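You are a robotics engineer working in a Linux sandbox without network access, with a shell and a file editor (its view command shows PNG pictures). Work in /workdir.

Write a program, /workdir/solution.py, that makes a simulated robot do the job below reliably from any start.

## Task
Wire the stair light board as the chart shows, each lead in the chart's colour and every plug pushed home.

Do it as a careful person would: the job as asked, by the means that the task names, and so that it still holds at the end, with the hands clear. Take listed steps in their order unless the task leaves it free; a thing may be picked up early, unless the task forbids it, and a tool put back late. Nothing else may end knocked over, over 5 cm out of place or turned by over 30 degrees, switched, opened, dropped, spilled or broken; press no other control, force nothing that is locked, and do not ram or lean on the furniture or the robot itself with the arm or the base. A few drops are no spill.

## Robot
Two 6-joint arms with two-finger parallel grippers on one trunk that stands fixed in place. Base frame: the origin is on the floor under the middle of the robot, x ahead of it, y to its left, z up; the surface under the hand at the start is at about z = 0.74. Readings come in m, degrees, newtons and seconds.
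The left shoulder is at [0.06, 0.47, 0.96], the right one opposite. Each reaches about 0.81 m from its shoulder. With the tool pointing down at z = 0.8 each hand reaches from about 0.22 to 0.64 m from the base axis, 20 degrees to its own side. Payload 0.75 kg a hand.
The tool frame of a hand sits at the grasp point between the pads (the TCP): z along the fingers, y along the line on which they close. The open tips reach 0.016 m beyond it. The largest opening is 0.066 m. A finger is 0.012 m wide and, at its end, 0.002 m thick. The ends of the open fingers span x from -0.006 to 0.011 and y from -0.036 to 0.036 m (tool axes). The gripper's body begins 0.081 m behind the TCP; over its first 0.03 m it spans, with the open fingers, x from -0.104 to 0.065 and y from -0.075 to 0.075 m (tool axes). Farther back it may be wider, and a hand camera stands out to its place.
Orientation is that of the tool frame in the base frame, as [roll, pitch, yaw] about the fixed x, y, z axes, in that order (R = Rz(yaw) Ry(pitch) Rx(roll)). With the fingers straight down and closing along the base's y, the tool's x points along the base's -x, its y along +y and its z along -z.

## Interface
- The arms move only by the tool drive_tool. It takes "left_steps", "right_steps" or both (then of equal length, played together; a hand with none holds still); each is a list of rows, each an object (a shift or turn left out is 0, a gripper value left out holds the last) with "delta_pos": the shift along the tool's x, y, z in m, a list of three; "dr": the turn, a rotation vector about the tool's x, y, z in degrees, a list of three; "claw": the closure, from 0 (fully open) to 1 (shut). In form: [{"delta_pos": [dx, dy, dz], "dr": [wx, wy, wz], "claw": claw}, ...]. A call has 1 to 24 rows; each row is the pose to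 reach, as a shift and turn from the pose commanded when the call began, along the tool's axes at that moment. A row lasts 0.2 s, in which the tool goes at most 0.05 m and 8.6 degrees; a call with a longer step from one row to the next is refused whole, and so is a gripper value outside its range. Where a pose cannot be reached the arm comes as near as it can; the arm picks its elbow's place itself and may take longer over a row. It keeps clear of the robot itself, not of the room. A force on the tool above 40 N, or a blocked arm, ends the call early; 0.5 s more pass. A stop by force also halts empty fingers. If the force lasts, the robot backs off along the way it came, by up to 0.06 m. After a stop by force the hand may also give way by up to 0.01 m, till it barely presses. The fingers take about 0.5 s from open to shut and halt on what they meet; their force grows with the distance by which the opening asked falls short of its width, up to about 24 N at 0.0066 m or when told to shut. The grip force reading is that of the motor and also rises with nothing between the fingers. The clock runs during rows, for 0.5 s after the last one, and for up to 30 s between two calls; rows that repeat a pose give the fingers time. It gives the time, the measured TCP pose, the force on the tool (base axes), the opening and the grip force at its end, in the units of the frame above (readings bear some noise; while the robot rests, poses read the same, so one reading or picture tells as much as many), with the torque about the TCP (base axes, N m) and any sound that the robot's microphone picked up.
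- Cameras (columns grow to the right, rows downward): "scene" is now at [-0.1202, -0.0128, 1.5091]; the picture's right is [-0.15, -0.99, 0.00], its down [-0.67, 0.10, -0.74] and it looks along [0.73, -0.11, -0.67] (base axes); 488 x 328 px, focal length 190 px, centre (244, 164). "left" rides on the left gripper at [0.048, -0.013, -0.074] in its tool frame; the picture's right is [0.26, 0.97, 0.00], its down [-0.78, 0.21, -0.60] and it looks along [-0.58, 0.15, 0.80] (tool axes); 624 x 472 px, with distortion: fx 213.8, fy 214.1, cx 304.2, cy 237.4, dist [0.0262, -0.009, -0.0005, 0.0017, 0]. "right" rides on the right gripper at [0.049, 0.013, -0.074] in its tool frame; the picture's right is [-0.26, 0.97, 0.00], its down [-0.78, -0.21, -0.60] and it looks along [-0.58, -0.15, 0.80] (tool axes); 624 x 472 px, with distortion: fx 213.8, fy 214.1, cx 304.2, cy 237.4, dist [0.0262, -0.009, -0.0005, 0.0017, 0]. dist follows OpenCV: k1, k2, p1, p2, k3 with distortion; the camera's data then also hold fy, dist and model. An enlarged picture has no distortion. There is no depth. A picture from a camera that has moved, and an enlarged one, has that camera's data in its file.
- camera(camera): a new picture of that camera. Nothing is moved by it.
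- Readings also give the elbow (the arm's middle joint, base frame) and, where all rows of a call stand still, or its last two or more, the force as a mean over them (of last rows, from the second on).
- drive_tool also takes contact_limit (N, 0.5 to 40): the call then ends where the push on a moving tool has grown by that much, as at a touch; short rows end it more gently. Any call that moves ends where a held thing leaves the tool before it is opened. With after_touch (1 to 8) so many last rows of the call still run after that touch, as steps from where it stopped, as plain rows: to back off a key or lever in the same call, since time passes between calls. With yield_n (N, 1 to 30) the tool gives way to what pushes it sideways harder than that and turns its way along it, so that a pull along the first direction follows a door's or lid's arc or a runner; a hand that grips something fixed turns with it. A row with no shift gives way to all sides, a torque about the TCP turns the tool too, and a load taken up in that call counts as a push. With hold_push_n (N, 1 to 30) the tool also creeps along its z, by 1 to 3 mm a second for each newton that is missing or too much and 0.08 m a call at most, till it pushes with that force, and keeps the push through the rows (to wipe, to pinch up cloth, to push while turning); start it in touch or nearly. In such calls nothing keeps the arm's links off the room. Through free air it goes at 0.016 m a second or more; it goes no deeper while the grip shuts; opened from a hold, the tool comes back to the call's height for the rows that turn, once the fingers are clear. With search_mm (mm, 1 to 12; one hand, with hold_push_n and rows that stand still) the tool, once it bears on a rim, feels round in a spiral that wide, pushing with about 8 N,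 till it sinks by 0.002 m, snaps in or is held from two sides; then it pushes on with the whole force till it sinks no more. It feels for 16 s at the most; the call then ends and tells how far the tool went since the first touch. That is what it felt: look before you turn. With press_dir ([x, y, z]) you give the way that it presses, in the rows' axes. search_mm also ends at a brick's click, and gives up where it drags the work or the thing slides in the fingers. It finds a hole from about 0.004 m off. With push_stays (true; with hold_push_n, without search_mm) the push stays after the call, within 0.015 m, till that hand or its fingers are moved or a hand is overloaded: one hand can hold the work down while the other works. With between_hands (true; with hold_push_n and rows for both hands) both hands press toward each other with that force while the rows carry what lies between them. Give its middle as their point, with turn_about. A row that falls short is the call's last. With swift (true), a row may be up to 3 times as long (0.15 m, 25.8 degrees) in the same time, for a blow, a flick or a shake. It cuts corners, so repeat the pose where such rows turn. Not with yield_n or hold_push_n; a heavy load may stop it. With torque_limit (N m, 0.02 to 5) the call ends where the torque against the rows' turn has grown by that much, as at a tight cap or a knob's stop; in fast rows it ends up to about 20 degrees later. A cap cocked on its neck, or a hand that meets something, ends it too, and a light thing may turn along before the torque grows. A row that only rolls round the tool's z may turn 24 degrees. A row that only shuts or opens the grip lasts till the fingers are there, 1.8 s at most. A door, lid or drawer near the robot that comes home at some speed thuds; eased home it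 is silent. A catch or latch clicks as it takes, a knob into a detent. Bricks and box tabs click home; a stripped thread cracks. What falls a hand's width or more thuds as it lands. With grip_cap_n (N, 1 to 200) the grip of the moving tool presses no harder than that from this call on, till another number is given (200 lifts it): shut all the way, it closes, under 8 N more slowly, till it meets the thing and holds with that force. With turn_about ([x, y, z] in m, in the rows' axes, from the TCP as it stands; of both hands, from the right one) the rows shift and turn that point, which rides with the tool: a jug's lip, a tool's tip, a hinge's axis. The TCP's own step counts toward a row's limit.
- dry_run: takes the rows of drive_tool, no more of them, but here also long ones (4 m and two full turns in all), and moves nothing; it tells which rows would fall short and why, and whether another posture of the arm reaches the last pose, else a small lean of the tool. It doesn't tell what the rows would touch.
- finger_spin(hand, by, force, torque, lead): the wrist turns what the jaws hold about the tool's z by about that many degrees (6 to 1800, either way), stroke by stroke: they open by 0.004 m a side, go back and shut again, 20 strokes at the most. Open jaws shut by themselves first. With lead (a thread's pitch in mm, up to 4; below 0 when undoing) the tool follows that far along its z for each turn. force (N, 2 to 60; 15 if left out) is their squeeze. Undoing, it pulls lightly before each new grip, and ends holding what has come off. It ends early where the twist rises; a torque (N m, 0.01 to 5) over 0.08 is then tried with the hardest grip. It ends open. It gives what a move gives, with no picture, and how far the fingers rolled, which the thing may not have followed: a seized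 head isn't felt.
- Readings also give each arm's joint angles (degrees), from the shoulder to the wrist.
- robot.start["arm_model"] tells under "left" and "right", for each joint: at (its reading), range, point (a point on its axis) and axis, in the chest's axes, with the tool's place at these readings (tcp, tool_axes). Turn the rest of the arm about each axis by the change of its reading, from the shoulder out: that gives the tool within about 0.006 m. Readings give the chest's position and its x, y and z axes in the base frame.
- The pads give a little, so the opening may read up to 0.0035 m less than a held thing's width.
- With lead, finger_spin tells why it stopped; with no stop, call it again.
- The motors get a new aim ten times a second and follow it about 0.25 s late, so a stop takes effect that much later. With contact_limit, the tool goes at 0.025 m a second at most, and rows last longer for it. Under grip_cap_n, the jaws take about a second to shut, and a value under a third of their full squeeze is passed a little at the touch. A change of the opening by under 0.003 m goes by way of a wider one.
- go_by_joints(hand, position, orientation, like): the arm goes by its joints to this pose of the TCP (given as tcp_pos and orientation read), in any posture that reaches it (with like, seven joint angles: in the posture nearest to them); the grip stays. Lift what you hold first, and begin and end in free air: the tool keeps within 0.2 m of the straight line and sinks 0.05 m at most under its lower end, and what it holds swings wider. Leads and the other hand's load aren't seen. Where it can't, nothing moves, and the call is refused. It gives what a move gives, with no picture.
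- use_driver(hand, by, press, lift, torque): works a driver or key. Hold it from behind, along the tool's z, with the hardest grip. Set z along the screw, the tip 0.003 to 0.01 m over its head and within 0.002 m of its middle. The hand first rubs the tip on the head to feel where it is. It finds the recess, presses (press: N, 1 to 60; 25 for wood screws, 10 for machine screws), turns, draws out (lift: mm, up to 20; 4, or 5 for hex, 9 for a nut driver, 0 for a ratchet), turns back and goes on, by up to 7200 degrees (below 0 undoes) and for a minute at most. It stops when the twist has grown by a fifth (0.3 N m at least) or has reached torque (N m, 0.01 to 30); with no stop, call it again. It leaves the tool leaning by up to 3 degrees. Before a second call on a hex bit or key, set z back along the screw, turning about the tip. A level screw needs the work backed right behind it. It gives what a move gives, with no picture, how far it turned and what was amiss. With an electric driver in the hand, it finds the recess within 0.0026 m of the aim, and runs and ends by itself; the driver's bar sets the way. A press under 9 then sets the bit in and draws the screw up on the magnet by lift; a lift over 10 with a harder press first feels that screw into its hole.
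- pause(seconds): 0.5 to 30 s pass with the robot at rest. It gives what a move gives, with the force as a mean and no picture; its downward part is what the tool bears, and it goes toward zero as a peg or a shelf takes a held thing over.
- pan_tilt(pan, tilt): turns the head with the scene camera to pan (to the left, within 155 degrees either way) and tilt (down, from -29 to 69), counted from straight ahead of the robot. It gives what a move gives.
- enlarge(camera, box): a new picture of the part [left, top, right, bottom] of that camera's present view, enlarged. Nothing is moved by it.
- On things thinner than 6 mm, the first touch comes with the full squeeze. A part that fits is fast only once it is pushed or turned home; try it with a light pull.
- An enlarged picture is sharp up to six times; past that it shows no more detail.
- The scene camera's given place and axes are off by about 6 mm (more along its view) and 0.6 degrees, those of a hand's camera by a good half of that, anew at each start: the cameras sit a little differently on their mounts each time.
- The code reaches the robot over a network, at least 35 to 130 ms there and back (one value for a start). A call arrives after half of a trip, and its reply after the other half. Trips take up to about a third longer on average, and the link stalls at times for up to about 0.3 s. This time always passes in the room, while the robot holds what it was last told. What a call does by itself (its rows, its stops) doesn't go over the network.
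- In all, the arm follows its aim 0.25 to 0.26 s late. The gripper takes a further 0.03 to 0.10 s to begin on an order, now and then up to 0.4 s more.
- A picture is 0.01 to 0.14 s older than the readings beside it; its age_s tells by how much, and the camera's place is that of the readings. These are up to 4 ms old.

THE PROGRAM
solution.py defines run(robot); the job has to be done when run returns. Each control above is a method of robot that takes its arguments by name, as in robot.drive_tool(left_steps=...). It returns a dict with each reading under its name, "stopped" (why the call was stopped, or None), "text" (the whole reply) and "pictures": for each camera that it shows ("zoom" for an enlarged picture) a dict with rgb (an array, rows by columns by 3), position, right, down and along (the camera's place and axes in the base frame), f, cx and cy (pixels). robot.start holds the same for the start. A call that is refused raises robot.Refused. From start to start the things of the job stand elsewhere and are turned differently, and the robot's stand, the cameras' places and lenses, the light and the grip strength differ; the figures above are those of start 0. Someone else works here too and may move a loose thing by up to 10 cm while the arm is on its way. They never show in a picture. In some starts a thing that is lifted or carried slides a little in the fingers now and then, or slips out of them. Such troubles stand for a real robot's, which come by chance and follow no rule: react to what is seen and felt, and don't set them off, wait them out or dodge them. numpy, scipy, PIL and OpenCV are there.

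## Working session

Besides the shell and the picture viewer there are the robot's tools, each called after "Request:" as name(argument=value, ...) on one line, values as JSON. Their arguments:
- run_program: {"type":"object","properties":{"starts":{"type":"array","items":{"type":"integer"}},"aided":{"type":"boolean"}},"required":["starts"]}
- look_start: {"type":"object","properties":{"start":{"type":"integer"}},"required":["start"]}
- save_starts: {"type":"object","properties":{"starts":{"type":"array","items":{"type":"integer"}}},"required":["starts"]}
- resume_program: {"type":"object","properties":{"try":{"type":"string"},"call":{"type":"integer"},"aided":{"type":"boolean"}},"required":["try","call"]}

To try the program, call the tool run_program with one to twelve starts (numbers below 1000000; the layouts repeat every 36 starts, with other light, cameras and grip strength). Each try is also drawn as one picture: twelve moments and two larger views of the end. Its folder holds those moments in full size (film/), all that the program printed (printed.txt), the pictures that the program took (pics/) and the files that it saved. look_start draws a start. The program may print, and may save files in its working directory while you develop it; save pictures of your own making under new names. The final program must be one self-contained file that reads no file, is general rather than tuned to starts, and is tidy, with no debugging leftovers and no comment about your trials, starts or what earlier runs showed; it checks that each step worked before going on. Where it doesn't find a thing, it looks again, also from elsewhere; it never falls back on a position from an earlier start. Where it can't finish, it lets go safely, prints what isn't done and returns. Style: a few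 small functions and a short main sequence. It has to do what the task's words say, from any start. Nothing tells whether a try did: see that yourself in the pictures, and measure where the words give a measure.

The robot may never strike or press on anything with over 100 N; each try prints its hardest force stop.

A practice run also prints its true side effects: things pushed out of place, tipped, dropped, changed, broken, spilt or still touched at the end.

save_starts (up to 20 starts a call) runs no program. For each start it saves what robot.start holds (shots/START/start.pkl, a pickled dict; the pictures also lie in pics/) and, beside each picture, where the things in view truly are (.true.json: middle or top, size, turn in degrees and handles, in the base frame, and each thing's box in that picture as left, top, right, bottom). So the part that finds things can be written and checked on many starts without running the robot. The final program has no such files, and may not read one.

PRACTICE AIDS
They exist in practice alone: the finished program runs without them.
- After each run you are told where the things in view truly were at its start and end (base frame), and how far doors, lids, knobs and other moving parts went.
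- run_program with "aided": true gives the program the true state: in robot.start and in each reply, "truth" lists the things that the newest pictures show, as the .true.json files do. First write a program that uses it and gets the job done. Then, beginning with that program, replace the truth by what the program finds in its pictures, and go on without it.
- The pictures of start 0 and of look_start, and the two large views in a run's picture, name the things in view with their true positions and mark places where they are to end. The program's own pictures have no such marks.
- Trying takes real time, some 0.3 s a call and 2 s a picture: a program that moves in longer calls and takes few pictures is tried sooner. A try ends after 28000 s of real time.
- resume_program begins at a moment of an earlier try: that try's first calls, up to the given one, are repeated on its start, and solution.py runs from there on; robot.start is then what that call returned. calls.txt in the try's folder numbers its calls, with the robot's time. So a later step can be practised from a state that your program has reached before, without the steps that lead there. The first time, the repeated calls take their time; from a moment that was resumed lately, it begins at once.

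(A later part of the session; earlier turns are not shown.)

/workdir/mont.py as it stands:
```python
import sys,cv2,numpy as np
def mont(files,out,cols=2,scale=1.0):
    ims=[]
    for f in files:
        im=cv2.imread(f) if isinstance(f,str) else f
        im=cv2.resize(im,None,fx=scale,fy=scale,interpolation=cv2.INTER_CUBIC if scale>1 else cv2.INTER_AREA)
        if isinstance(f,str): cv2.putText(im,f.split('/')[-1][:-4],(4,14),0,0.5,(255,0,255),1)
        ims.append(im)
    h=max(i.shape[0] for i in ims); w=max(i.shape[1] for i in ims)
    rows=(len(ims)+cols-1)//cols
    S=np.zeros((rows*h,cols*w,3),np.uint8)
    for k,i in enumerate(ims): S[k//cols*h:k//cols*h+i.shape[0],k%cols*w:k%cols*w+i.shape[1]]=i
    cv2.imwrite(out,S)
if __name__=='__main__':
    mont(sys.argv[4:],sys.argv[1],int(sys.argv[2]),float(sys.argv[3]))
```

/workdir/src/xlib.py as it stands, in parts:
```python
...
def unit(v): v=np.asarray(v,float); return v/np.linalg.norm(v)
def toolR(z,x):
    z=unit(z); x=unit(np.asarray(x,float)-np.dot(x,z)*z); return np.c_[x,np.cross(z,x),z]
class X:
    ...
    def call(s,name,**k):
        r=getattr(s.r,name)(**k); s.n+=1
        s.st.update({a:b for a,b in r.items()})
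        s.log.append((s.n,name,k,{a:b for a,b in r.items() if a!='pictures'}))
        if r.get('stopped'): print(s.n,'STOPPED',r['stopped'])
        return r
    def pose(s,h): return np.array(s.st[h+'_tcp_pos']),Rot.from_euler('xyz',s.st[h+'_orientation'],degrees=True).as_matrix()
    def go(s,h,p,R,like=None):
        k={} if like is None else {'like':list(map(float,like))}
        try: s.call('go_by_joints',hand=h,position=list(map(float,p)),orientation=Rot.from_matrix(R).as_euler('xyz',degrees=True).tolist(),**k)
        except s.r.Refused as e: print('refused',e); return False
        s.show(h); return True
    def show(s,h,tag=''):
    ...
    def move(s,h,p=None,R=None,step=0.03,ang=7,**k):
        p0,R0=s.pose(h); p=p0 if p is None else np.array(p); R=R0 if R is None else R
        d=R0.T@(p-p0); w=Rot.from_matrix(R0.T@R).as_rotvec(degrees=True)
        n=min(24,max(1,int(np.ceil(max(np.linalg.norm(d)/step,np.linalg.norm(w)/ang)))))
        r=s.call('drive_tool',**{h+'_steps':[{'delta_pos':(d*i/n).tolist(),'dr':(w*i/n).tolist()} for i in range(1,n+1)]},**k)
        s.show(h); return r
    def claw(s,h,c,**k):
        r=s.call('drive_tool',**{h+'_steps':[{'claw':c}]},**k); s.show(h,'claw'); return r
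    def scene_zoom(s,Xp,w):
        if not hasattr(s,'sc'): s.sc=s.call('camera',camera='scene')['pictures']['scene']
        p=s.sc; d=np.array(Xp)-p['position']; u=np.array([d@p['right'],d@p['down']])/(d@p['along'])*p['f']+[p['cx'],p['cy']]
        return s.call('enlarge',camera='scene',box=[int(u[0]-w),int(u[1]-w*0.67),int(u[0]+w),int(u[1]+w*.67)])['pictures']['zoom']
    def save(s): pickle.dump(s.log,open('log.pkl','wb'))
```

View /workdir/v/a.png

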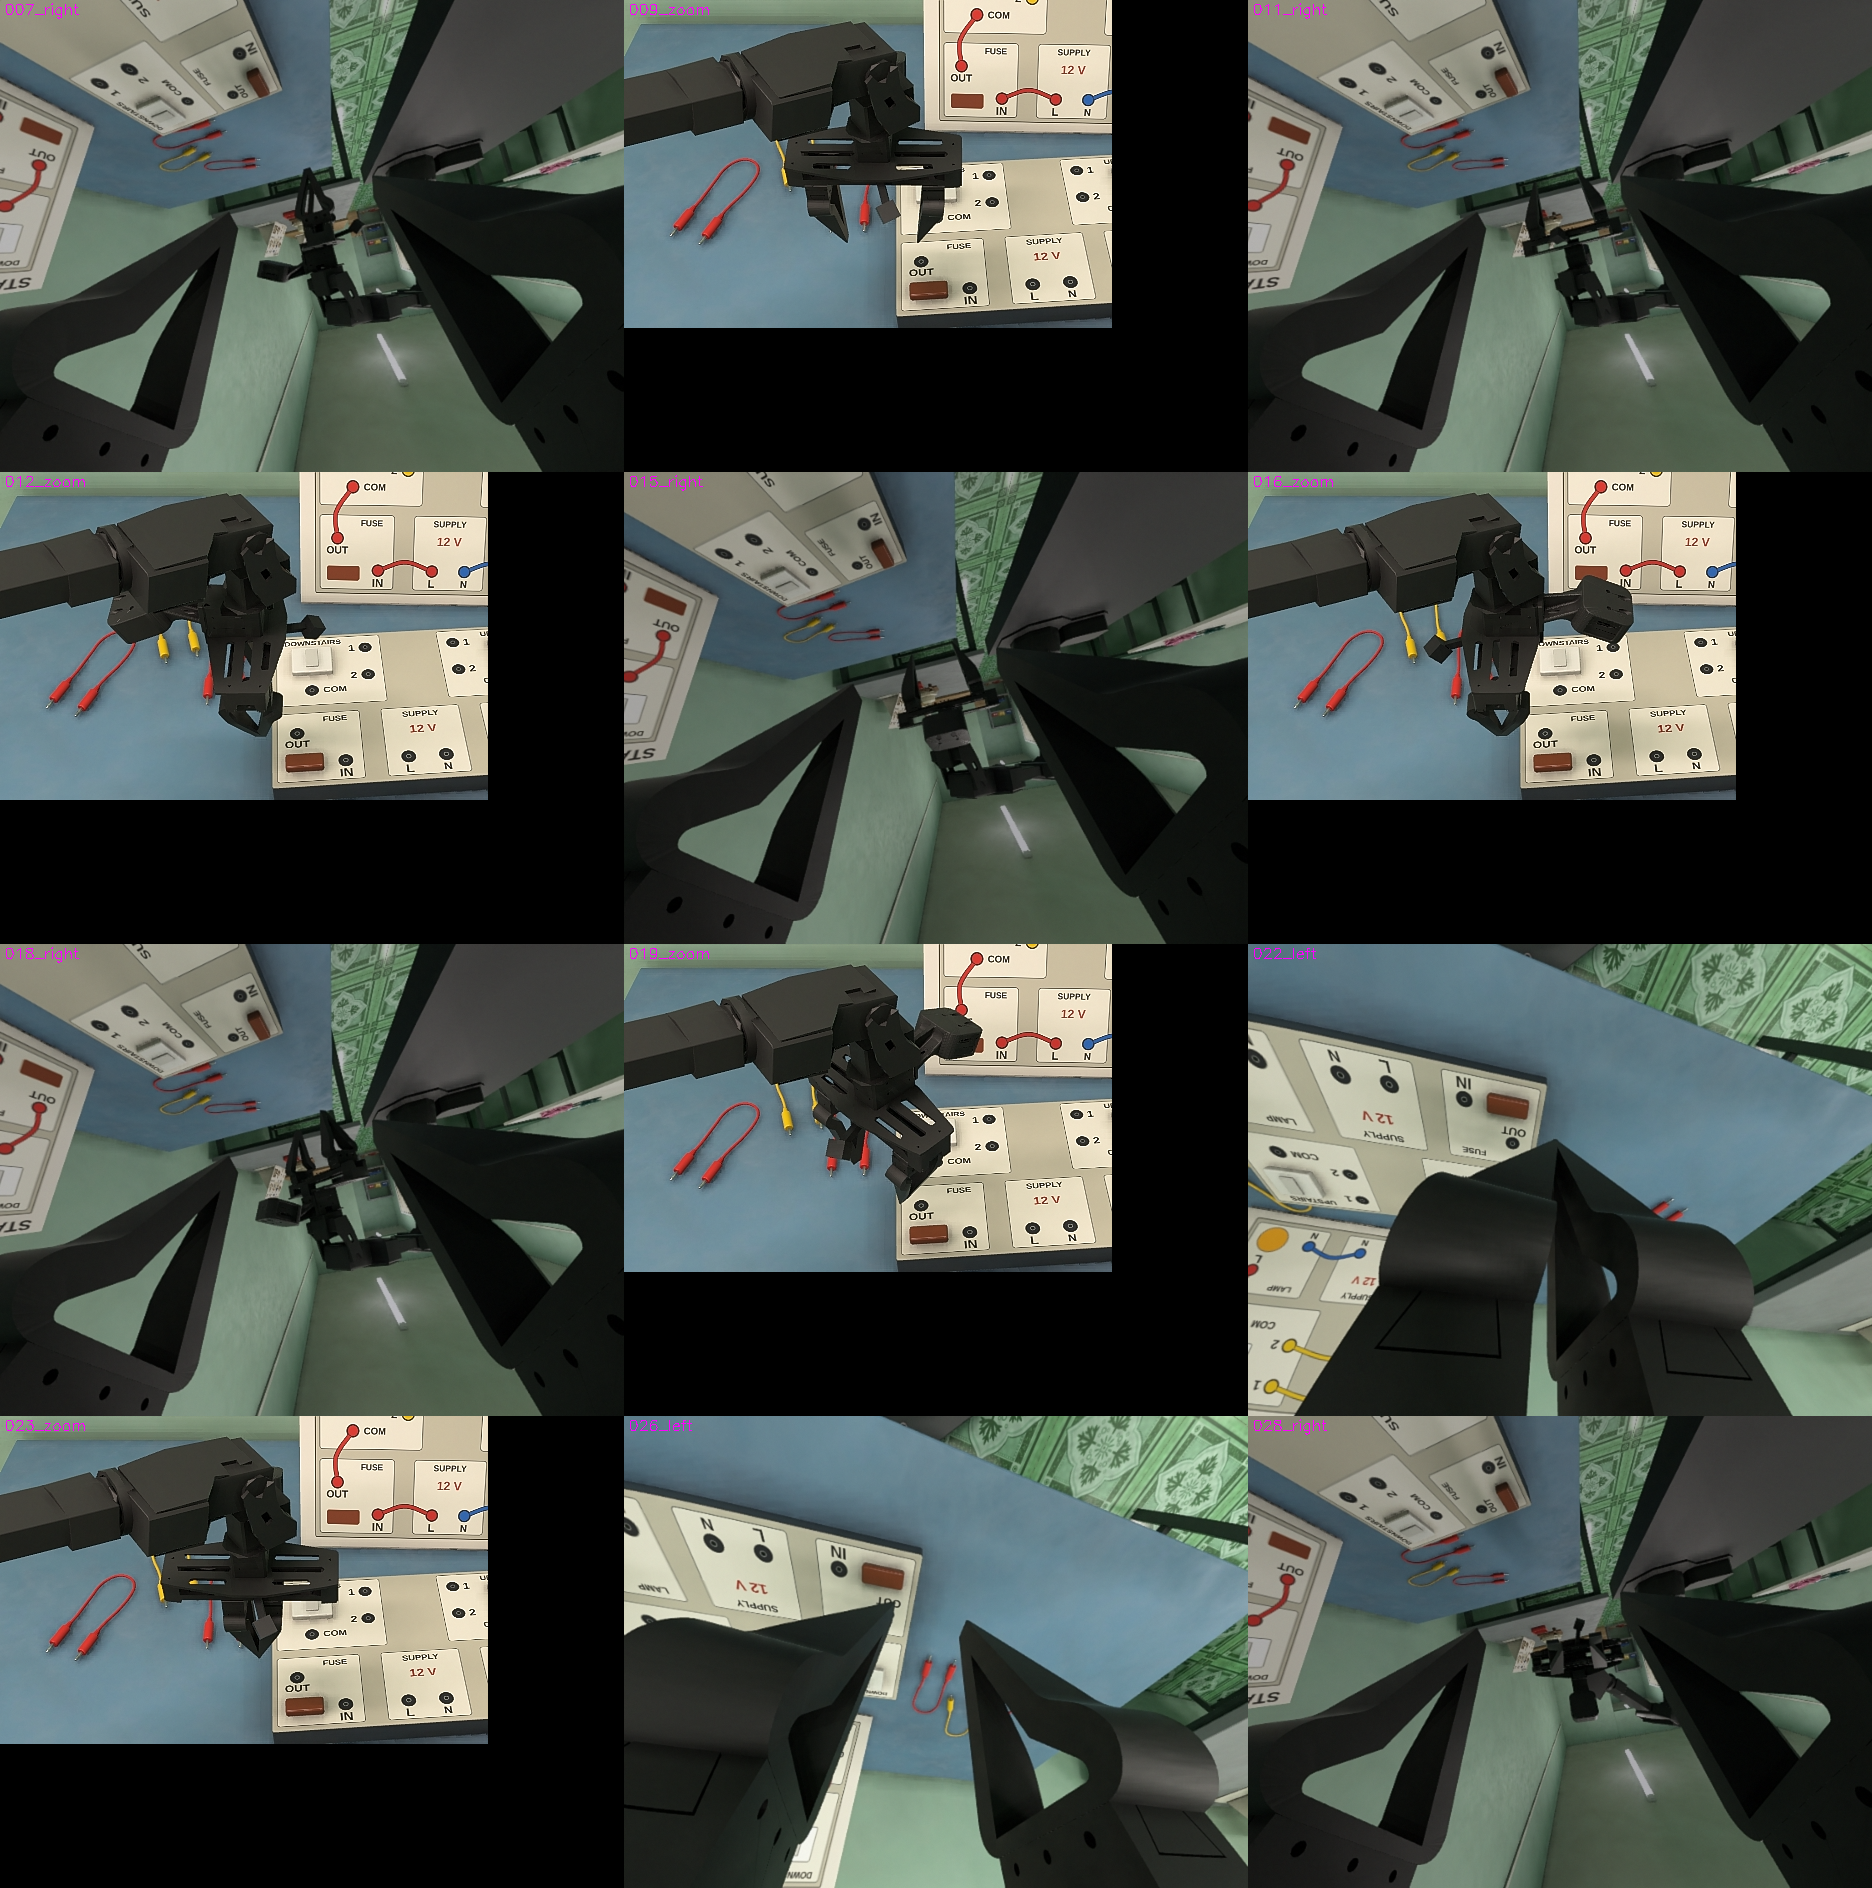

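```bash
cd /workdir; cat > src/kin.py <<'E'
SHOULDER = np.array([0.06, -0.47, 0.96])
UPPER, BEND, FORE, HAND = 0.30594, np.radians(11.31), 0.3, 0.1998
LOW = np.radians([-175, -104, 2, -175, -105, -175])
HIGH = np.radians([175, 70, 178, 175, 126, 175])
TOOL = np.array([[0., 0, 1], [0, 1, 0], [-1, 0, 0]])
MIRROR = {'right': np.eye(3), 'left': np.diag([1., -1, 1])}
def rx(a):
    c, s = np.cos(a), np.sin(a); return np.array([[1, 0, 0], [0, c, -s], [0, s, c]])
def ry(a):
    c, s = np.cos(a), np.sin(a); return np.array([[c, 0, s], [0, 1, 0], [-s, 0, c]])
def rz(a):
    c, s = np.cos(a), np.sin(a); return np.array([[c, -s, 0], [s, c, 0], [0, 0, 1]])
def fk(hand, q):
    F = rz(q[0]) @ ry(q[1] + q[2] - np.pi / 2)
    wrist = SHOULDER + UPPER * rz(q[0]) @ ry(q[1] + BEND)[:, 2] + FORE * F[:, 0]
    R = F @ rx(q[3]) @ ry(q[4]) @ rx(q[5]) @ TOOL
    M = MIRROR[hand]
    return M @ (wrist + HAND * R[:, 2]), M @ R @ M
def ik(hand, p, R, flip=False):
    M = MIRROR[hand]; R = M @ R @ M
    w = M @ p - HAND * R[:, 2] - SHOULDER
    d = np.linalg.norm(w)
    if not 0.1 < d < UPPER + FORE: return None
    a = np.arctan2(np.hypot(w[0], w[1]), w[2])
    upper = a - np.arccos((d * d + UPPER ** 2 - FORE ** 2) / (2 * d * UPPER))
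    fore = a + np.arccos((d * d + FORE ** 2 - UPPER ** 2) / (2 * d * FORE))
    q0 = np.arctan2(w[1], w[0])
    W = (rz(q0) @ ry(fore - np.pi / 2)).T @ R @ TOOL.T
    s = -1 if flip else 1
    return np.array([q0, upper - BEND, fore - upper + BEND, np.arctan2(s * W[1, 0], -s * W[2, 0]), s * np.arccos(np.clip(W[0, 0], -1, 1)), np.arctan2(s * W[0, 1], s * W[0, 2])])
E
cat > t1.py <<'E'
exec(open('src/xlib.py').read()); exec(open('src/kin.py').read())
np.set_printoptions(precision=4,suppress=True,linewidth=200)
for n,name,k,r in pickle.load(open('runs/005_start0/log.pkl','rb')):
    if name=='go_by_joints':
        h=k['hand']; q=np.radians(np.delete(r[h+'_joint angles'],2)); p,R=fk(h,q)
        Rr=Rot.from_euler('xyz',r[h+'_orientation'],degrees=True).as_matrix()
        qc=ik(h,np.array(k['position']),Rot.from_euler('xyz',k['orientation'],degrees=True).as_matrix())
        print(h,(p-r[h+'_tcp_pos'])*1000,Rot.from_matrix(R.T@Rr).as_rotvec(degrees=True).round(2),np.degrees(ik(h,np.array(r[h+'_tcp_pos']),Rr)-q).round(2),'read-cmd',np.degrees(q-qc).round(2))
E
python3 t1.py
cat > src/e3.py <<'E'
def colmask(rgb,col):
    h=cv2.cvtColor(rgb,cv2.COLOR_RGB2HSV).astype(int); H,S,V=h[...,0],h[...,1],h[...,2]
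    if col=='red': return ((H<8)|(H>170))&(S>130)&(V>50)
    if col=='yellow': return (H>18)&(H<35)&(S>150)&(V>70)
    return (H>100)&(H<120)&(S>170)&(V>60)
def proj(p,P):
    d=np.atleast_2d(P)-p['position']; z=d@p['along']; x=d@p['right']/z; y=d@p['down']/z
    if 'dist' in p:
        k1,k2,p1,p2,k3=p['dist']; r=x*x+y*y; g=1+k1*r+k2*r*r
        x,y=x*g+2*p1*x*y+p2*(r+2*x*x),y*g+p1*(r+2*y*y)+2*p2*x*y
    return np.c_[x*p['f']+p['cx'],y*p.get('fy',p['f'])+p['cy']]
def top(p,c,z,half=0.05,res=0.0005):
    g=np.arange(-half,half,res); A,B=np.meshgrid(g,g,indexing='ij')
    P=np.c_[c[0]+A.ravel(),c[1]+B.ravel(),np.full(A.size,z)]
    u=proj(p,P).astype(np.float32).reshape(*A.shape,2)
    return cv2.remap(p['rgb'],u[...,0],u[...,1],cv2.INTER_LINEAR),P.reshape(*A.shape,3)
def body(p,c,col,z=0.746):
    im,P=top(p,c,z); m=colmask(im,col).astype(np.uint8)
    m=cv2.morphologyEx(m,cv2.MORPH_OPEN,cv2.getStructuringElement(cv2.MORPH_ELLIPSE,(17,17)))
    n,l=cv2.connectedComponents(m); cs=[P[l==i].mean(0) for i in range(1,n)]
    return min(cs,key=lambda q:np.linalg.norm(q-c))
def tr(r,name): return [t for t in r['truth'] if t['name']==name]
def pick(x,h,c,p,col,alpha,z=0.746):
    a=np.radians(alpha); zt=np.cos(a)*np.array([0,0,-1])+np.sin(a)*p; R=toolR(zt,p)
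    x.claw(h,0.45)
    x.go(h,c-0.008*zt+[0,0,0.10],R)
    x.move(h,c-0.008*zt+[0,0,0.035],R)
    c=body(x.call('camera',camera=h)['pictures'][h],c,col,z); print('body',c)
    x.move(h,c-0.008*zt+[0,0,0.02],R)
    c=body(x.call('camera',camera=h)['pictures'][h],c,col,z); print('body',c)
    x.move(h,c-0.008*zt+[0,0,0.015],R)
    x.move(h,c-0.008*zt+[0,0,-0.015],R,contact_limit=4)
    x.call('camera',camera=h)
    x.claw(h,1)
    x.call('camera',camera=h)
    return R
def run(robot):
    x=X(robot)
    D=toolR([0,0,-1],[-1,0,0])
    x.go('right',[0.30,-0.45,1.0],D)
    x.go('left',[0.30,0.5,1.0],D)
    x.call('pan_tilt',pan=0,tilt=52)
    r=x.call('camera',camera='scene'); print([t for t in r['truth'] if 'board' in t['name']])
    t=min(tr(r,'red plug'),key=lambda t:np.linalg.norm(np.array(t['centre'][:2])-[0.33,0.2]))
    a=np.radians(t['yaw']-90); p=np.array([np.cos(a),np.sin(a),0]); c=np.array(t['centre'])-0.003*p
    R=pick(x,'left',c,p,'red',40)
    for dz in (0.05,0.1,0.15):
        x.move('left',x.pose('left')[0]+[0,0,dz],R)
        x.scene_zoom([0.33,0.2,0.87],50)
    x.call('camera',camera='left')
    x.call('enlarge',camera='left',box=[230,100,400,230])
    zt=unit([0.7,-0.7,-0.83]); R=toolR(zt,[0,0,-1])
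    x.go('left',[0.36,0.08,1.03],R)
    r=x.scene_zoom([0.36,0.08,0.92],50); print([t for t in x.st['truth'] if 'red' in t['name']])
    x.call('camera',camera='left')
    x.move('left',[0.39,0.06,0.93],R)
    r=x.scene_zoom([0.36,0.08,0.87],50)
    x.move('left',[0.39,0.06,0.83],R)
    r=x.scene_zoom([0.36,0.08,0.82],50)
    x.call('camera',camera='left')
    x.call('enlarge',camera='left',box=[230,100,400,230])
    x.save()
E
cat src/xlib.py src/kin.py src/e3.py > solution.py
```

```text
right [ 0.6941 -0.2014  0.2319] [ 0.03  0.   -0.  ] [ 0.06 -0.11  0.16 -0.02 -0.05  0.07] read-cmd [ 0.19  1.01 -0.02 -0.    0.12  0.09]
left [ 0.5663 -0.286  -0.118 ] [-0.01 -0.01 -0.06] [-0.04 -0.12  0.1  -0.01  0.01  0.02] read-cmd [ 0.19  1.21 -0.02  0.2   0.12 -0.01]
right [ 0.3609  0.3622 -0.0202] [ 0.04 -0.02  0.07] [-0.02 -0.11  0.14  0.04 -0.05  0.02] read-cmd [ 0.    0.29  0.71 -0.67  0.18  0.33]
left [-0.0914 -0.2837 -0.2973] [ 0.03 -0.05 -0.08] [-0.02 -0.08  0.08 -0.01 -0.05  0.06] read-cmd [ 0.14  0.28  0.99  0.1  -0.37 -0.36]
left [-0.0354 -0.5947 -0.5272] [-0.01 -0.05 -0.07] [-0.04 -0.08  0.02 -0.02  0.1   0.03] read-cmd [ 0.14  0.58  0.49  0.2  -0.07 -0.36]
left [ 0.4291 -0.2971  0.4912] [-0.04  0.06 -0.08] [ 0.05 -0.07  0.2  -0.07 -0.12  0.14] read-cmd [0.04 0.58 0.29 0.1  0.03 0.34]
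left [ 0.4052 -0.3998 -0.0118] [0.02 0.01 0.  ] [-0.   -0.11  0.18  0.02 -0.06 -0.01] read-cmd [ 0.04  0.68  0.19  0.    0.33 -0.26]
left [ 0.3116 -0.2731 -0.024 ] [-0.05  0.01  0.04] [ 0.02 -0.05  0.08 -0.03  0.02 -0.02] read-cmd [ 0.04  0.68  0.19  0.2   0.13 -0.56]
left [ 0.0091 -0.3344 -0.5894] [-0.03 -0.14  0.05] [-0.03 -0.06  0.06  0.11  0.1  -0.1 ] read-cmd [ 0.12  1.83 -0.24 -0.87  0.23  0.51]
```

Request:
run_program(starts=[16], aided=true)

```text
start 16: the program ran to its end; ended at 26 s after 33 calls; force stops 0; side effects: red lead a is still touched; picture: runs/006_start16/film.png
truly, at the start (base frame, m): red lead middle [0.416, 0.196, 0.743]; red plug middle [0.332, 0.198, 0.746], turned -78.0 degrees; red plug middle [0.341, 0.158, 0.746], turned -77.0 degrees; red lead middle [0.336, -0.34, 0.743]; red plug middle [0.253, -0.354, 0.746], turned -66.0 degrees; red plug middle [0.271, -0.393, 0.746], turned -66.0 degrees; yellow lead middle [0.486, 0.242, 0.743]; yellow plug middle [0.407, 0.271, 0.746], turned -96.0 degrees; yellow plug middle [0.403, 0.23, 0.746], turned -94.0 degrees; yellow lead middle [0.408, -0.327, 0.743]; yellow plug middle [0.33, -0.295, 0.746], turned -98.0 degrees; yellow plug middle [0.326, -0.338, 0.746], turned -97.0 degrees; red lead middle [0.455, 0.343, 0.743]; red plug middle [0.374, 0.365, 0.746], turned -91.0 degrees; red plug middle [0.374, 0.323, 0.746], turned -91.0 degrees; blue lead middle [0.401, -0.497, 0.743]
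truly, at the end (base frame, m): red lead middle [0.42, 0.002, 0.823]; red plug middle [0.394, 0.038, 0.821], turned -131.0 degrees; red plug middle [0.352, 0.042, 0.782], turned -129.0 degrees; red lead middle [0.336, -0.34, 0.743]; red plug middle [0.253, -0.354, 0.746], turned -66.0 degrees; red plug middle [0.271, -0.393, 0.746], turned -66.0 degrees; yellow lead middle [0.408, -0.327, 0.743]; yellow plug middle [0.33, -0.295, 0.746], turned -98.0 degrees; yellow plug middle [0.326, -0.338, 0.746], turned -97.0 degrees; blue lead middle [0.401, -0.497, 0.743]; blue plug middle [0.334, -0.447, 0.746], turned -112.0 degrees; blue plug middle [0.318, -0.485, 0.746], turned -112.0 degrees; wiring board middle [0.323, -0.06, 0.767], turned -87.0 degrees; wiring chart middle [0.646, -0.02, 0.873], turned -99.0 degrees
ped in row 2 (left hand): the force on the tool changed by as much as was asked; the commanded pose now lies on the row's line, as far along as the tool got
12  left 12.6 [0.3493, 0.1921, 0.7573] [-179.5, -40.1, -168.8] F [1.2, -0.2, 1.1] w 0.0358 0.1 [31.2, 48.7, 0.0, 84.0, 26.6, 80.1, 30.1]
14 claw left 13.8 [0.3495, 0.1921, 0.7573] [-179.7, -40.1, -168.4] F [4.9, -3.2, 0.4] w 0.0106 24.9 [31.2, 48.7, 0.0, 84.0, 26.6, 80.0, 30.3]
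16  left 14.9 [0.3498, 0.1923, 0.8025] [179.6, -40.1, -167.5] F [8.4, -5.4, -5.0] w 0.0106 24.7 [31.2, 43.1, 0.0, 84.5, 26.2, 84.7, 33.3]
19  left 16.6 [0.3479, 0.1938, 0.8979] [178.9, -40.5, -167.2] F [0.4, -0.9, -5.2] w 0.0106 25.1 [31.2, 33.3, 0.0, 82.1, 26.1, 96.3, 38.9]
21  left 18.7 [0.348, 0.1939, 1.0481] [179.7, -40.2, -168.1] F [1.1, -1.7, -3.7] w 0.0106 24.8 [31.1, 25.8, 0.0, 64.8, 29.6, 117.8, 50.3]
25  left 21.8 [0.3615, 0.0811, 1.0158] [179.7, 48.2, 135.2] F [5.0, -8.7, -0.4] w 0.0106 24.5 [55.5, 1.2, 0.0, 110.2, -22.1, 22.4, 27.7]
[{'name': 'red lead', 'centre': [0.391, 0.044, 0.96], 'corners': [[0.413, 0.036, 0.973], [0.368, 0.069, 1.024], [0.37, 0.047, 0.853], [0.411, 0.035, 0.958]], 'top_z': 1.042}, {'name': 'red plug', 'centre': [0.368, 0.071, 1.0], 'size': [0.012, 0.012, 0.053], 'yaw': -130.0, 'tilt': 4, 'foot_top_z': [0.972, 1.027]}, {'name': 'red plug', 'centre': [0.365, 0.051, 0.829], 'size': [0.012, 0.012, 0.053], 'yaw': -9.0, 'tilt': 15, 'foot_top_z': [0.801, 0.857]}, {'name': 'red lead', 'centre': [0.336, -0.34, 0.743], 'corners': [[0.381, -0.338, 0.742], [0.372, -0.309, 0.742], [0.276, -0.344, 0.746], [0.293, -0.382, 0.746]], 'top_z': 0.746}, {'name': 'red plug', 'centre': [0.253, -0.354, 0.746], 'size': [0.012, 0.012, 0.053], 'yaw': -66.0, 'tilt': 90, 'foot_top_z': [0.74, 0.752]}, {'name': 'red plug', 'centre': [0.271, -0.393, 0.746], 'size': [0.012, 0.012, 0.053], 'yaw': -66.0, 'tilt': 90, 'foot_top_z': [0.74, 0.752]}, {'name': 'red lead', 'centre': [0.455, 0.343, 0.743], 'corners': [[0.497, 0.325, 0.742], [0.501, 0.356, 0.742], [0.399, 0.364, 0.746], [0.398, 0.322, 0.746]], 'top_z': 0.746}, {'name': 'red plug', 'centre': [0.374, 0.323, 0.746], 'size': [0.012, 0.012, 0.053], 'yaw': -91.0, 'tilt': 90, 'foot_top_z': [0.74, 0.752]}]
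28  left 23.8 [0.3885, 0.0578, 0.9395] [179.4, 51.2, 133.8] F [-1.4, 0.2, 1.8] w 0.0106 24.8 [54.0, 13.5, 0.0, 111.8, -59.7, 7.7, 64.3]
30  left 25.5 [0.3906, 0.0576, 0.8327] [-178.9, 49.9, 136.5] F [0.5, -0.7, 2.1] w 0.0106 25.1 [53.8, 27.7, 0.0, 114.3, -149.3, 13.3, 156.7]
```

```bash
cd /workdir; rm v/a.png; P=runs/006_start16/pics; cut -c1-250 runs/006_start16/printed.txt | head -16; python3 mont.py v/a.png 4 0.8 $(ls $P/*.png | grep -v 000_ | grep -v scene | tail -14)
```

```text
1  right 1.8 [0.2992, -0.4488, 0.9962] [-180.0, -1.0, -180.0] F [6.5, 0.6, 1.5] w 0.0661 0.0 [5.0, -20.4, 0.0, 123.1, 0.1, 78.3, 5.0]
2  left 3.8 [0.2999, 0.4985, 0.9966] [-179.8, -1.1, -180.0] F [7.0, 0.3, 2.6] w 0.066 0.0 [-6.8, -20.1, 0.0, 122.8, 0.0, 78.5, -6.9]
[]
5 claw left 6.2 [0.2994, 0.4991, 0.9961] [-179.8, -1.1, 179.9] F [4.4, -0.1, 0.8] w 0.0359 0.2 [-7.0, -20.1, 0.0, 122.9, 0.0, 78.4, -7.1]
6  left 8.2 [0.337, 0.2032, 0.8467] [178.9, -40.4, -167.5] F [-8.2, 5.7, 0.9] w 0.0359 0.0 [31.0, 35.8, 0.0, 88.6, 25.6, 88.2, 34.6]
7  left 9.2 [0.3399, 0.1993, 0.79] [179.8, -40.3, -167.6] F [-6.3, 3.9, 2.1] w 0.0359 0.0 [31.0, 42.9, 0.0, 88.2, 26.5, 81.8, 31.5]
body [0.34225349 0.19092612 0.746     ]
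9  left 10.2 [0.3479, 0.1924, 0.7703] [-179.9, -40.1, -168.1] F [-6.8, 4.4, 3.6] w 0.0359 0.2 [31.2, 46.8, 0.0, 84.8, 26.6, 81.0, 31.1]
body [0.34523913 0.19216306 0.746     ]
11  left 11.2 [0.3495, 0.1914, 0.7672] [-179.8, -39.9, -168.2] F [-8.2, 4.7, 3.8] w 0.0359 0.1 [31.2, 47.3, 0.0, 84.2, 26.5, 80.9, 31.1]
12 STOPPED stopped in row 2 (left hand): the force on the tool changed by as much as was asked; the commanded pose now lies on the row's line, as far along as the tool got
12  left 12.6 [0.3493, 0.1921, 0.7573] [-179.5, -40.1, -168.8] F [1.2, -0.2, 1.1] w 0.0358 0.1 [31.2, 48.7, 0.0, 84.0, 26.6, 80.1, 30.1]
14 claw left 13.8 [0.3495, 0.1921, 0.7573] [-179.7, -40.1, -168.4] F [4.9, -3.2, 0.4] w 0.0106 24.9 [31.2, 48.7, 0.0, 84.0, 26.6, 80.0, 30.3]
16  left 14.9 [0.3498, 0.1923, 0.8025] [179.6, -40.1, -167.5] F [8.4, -5.4, -5.0] w 0.0106 24.7 [31.2, 43.1, 0.0, 84.5, 26.2, 84.7, 33.3]
19  left 16.6 [0.3479, 0.1938, 0.8979] [178.9, -40.5, -167.2] F [0.4, -0.9, -5.2] w 0.0106 25.1 [31.2, 33.3, 0.0, 82.1, 26.1, 96.3, 38.9]
21  left 18.7 [0.348, 0.1939, 1.0481] [179.7, -40.2, -168.1] F [1.1, -1.7, -3.7] w 0.0106 24.8 [31.1, 25.8, 0.0, 64.8, 29.6, 117.8, 50.3]
```

View /workdir/v/a.png

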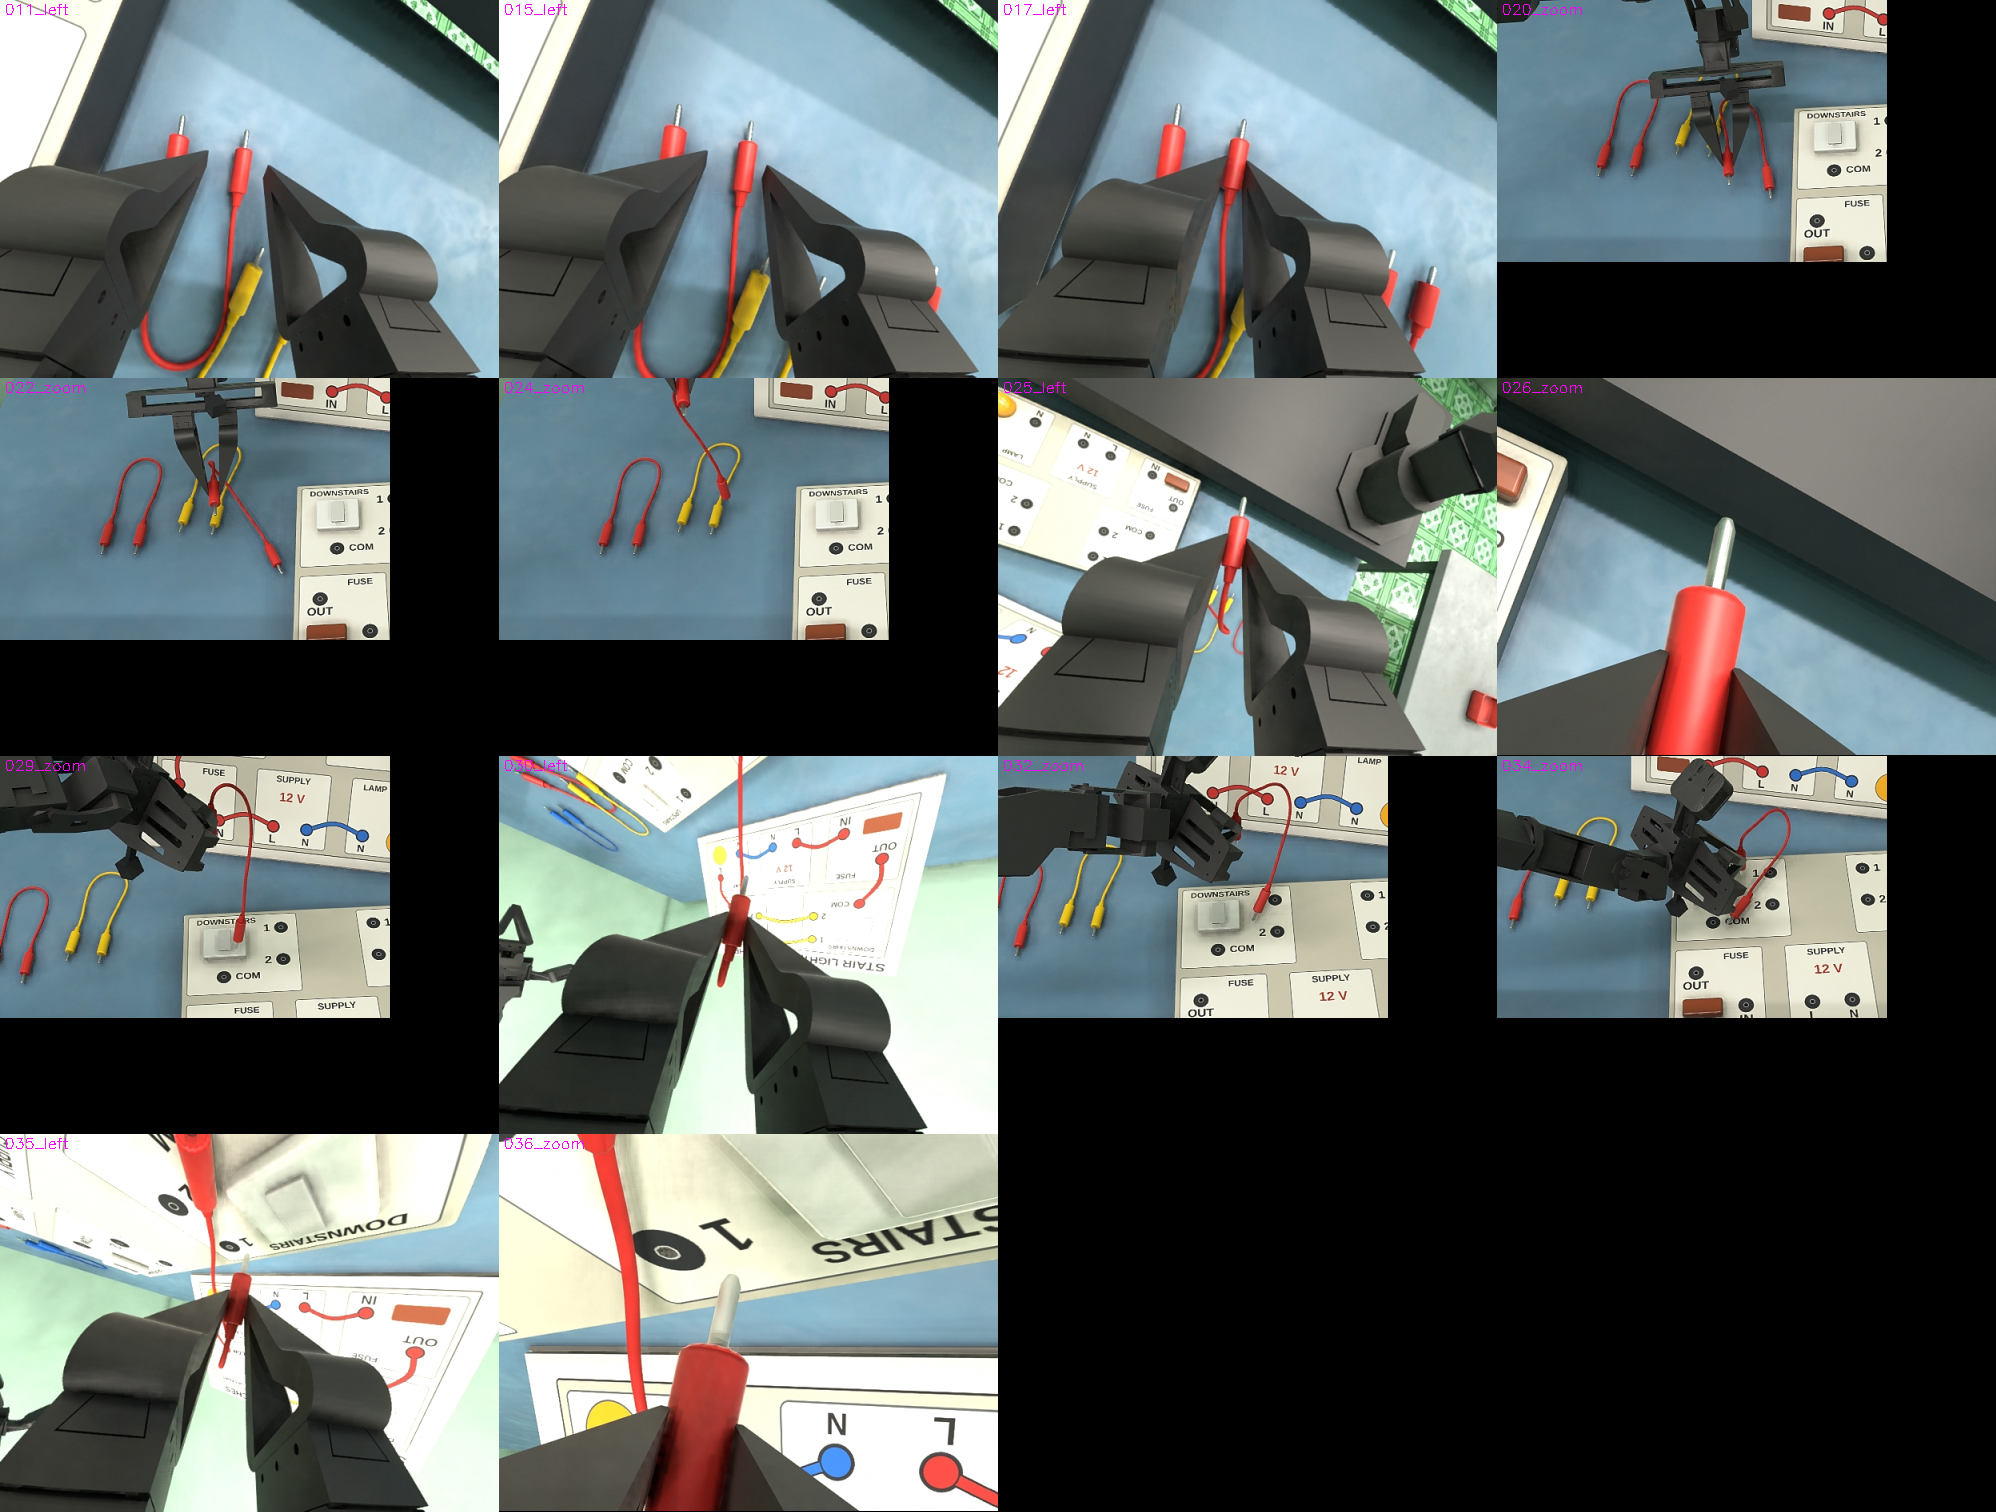

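View /workdir/runs/006_start16/film.png

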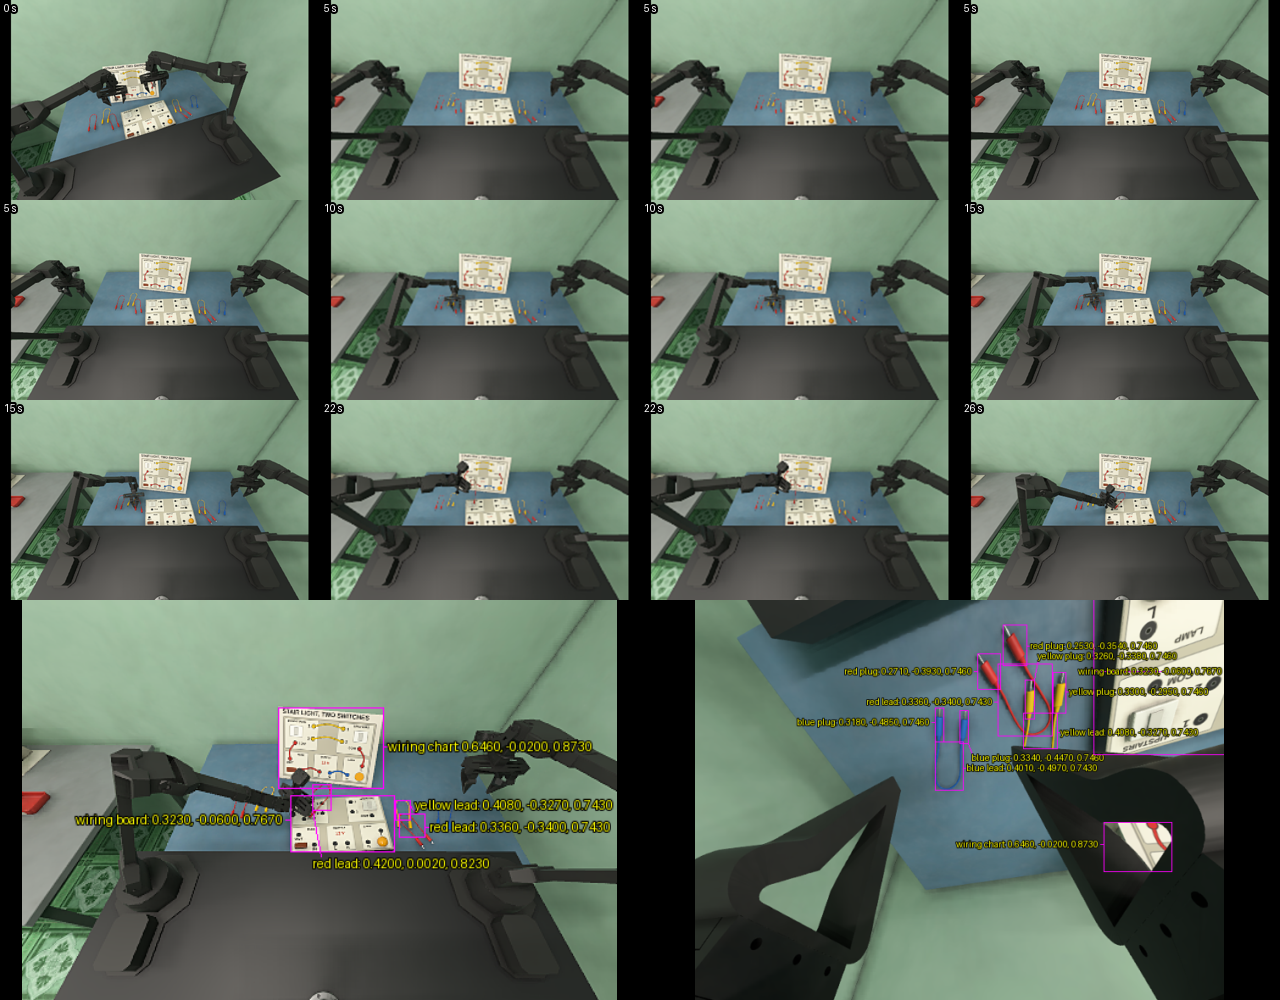

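```bash
cd /workdir; cat > t2.py <<'E'
import pickle,sys
for n,name,k,r in pickle.load(open(sys.argv[1],'rb')):
    if name in('enlarge','camera') and n>=int(sys.argv[2]):
        print(n,name,[(t['name'][:8],t['centre'],t.get('yaw'),t.get('tilt')) for t in r['truth'] if 'plug' in t['name'] and t['centre'][2]>0.747])
print([t for t in r['truth'] if 'wiring' in t['name']])
E
python3 t2.py runs/006_start16/log.pkl 15
```

```text
15 camera []
17 camera [('red plug', [0.333, 0.194, 0.791], -80.0, 89)]
18 enlarge [('red plug', [0.333, 0.194, 0.791], -80.0, 89)]
20 enlarge [('red plug', [0.333, 0.195, 0.886], -79.0, 89)]
22 enlarge [('red plug', [0.334, 0.193, 1.036], -78.0, 88), ('red plug', [0.403, 0.208, 0.805], 74.0, 4)]
23 camera [('red plug', [0.334, 0.193, 1.036], -78.0, 88), ('red plug', [0.404, 0.208, 0.805], 74.0, 4)]
24 enlarge [('red plug', [0.334, 0.193, 1.036], -78.0, 88), ('red plug', [0.404, 0.207, 0.805], 74.0, 4)]
26 enlarge [('red plug', [0.368, 0.071, 1.0], -130.0, 4), ('red plug', [0.365, 0.051, 0.829], -9.0, 15)]
27 camera [('red plug', [0.368, 0.071, 1.0], -130.0, 4), ('red plug', [0.368, 0.048, 0.827], -8.0, 13)]
29 enlarge [('red plug', [0.395, 0.045, 0.924], -131.0, 3), ('red plug', [0.391, 0.02, 0.797], -21.0, 37)]
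31 enlarge [('red plug', [0.394, 0.038, 0.821], -131.0, 1), ('red plug', [0.353, 0.042, 0.782], -119.0, 90)]
32 camera [('red plug', [0.394, 0.038, 0.821], -131.0, 1), ('red plug', [0.351, 0.042, 0.782], -132.0, 90)]
33 enlarge [('red plug', [0.394, 0.038, 0.821], -131.0, 1), ('red plug', [0.352, 0.042, 0.782], -130.0, 90)]
[]
```

```bash
cd /workdir; cat > src/e4.py <<'E'
def run(robot):
    x=X(robot)
    D=toolR([0,0,-1],[-1,0,0])
    x.go('right',[0.28,-0.60,1.05],D)
    x.go('left',[0.28,0.60,1.05],D)
    x.call('pan_tilt',pan=0,tilt=50)
    P={}
    r=x.call('camera',camera='scene'); p=x.sc=P['scene']=r['pictures']['scene']
    T={(t['name'],tuple(t['centre'])):t for t in r['truth']}
    for nm,c,w in [('board',[0.42,0,0.776],0.32),('chart',[0.72,0,0.87],0.33),('L',[0.45,0.33,0.746],0.33),('R',[0.45,-0.33,0.746],0.33)]:
        P[nm]=x.scene_zoom(c,w*p['f']/((np.array(c)-p['position'])@p['along']))
        T.update({(t['name'],tuple(t['centre'])):t for t in x.st['truth']})
    pickle.dump((P,list(T.values())),open('survey.pkl','wb'))
    open('x.txt','w').write('')
E
cat src/xlib.py src/kin.py src/e4.py | sed 's/^        s.show(h); return True/        return True/' > solution.py
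```

```text
(no output)
```

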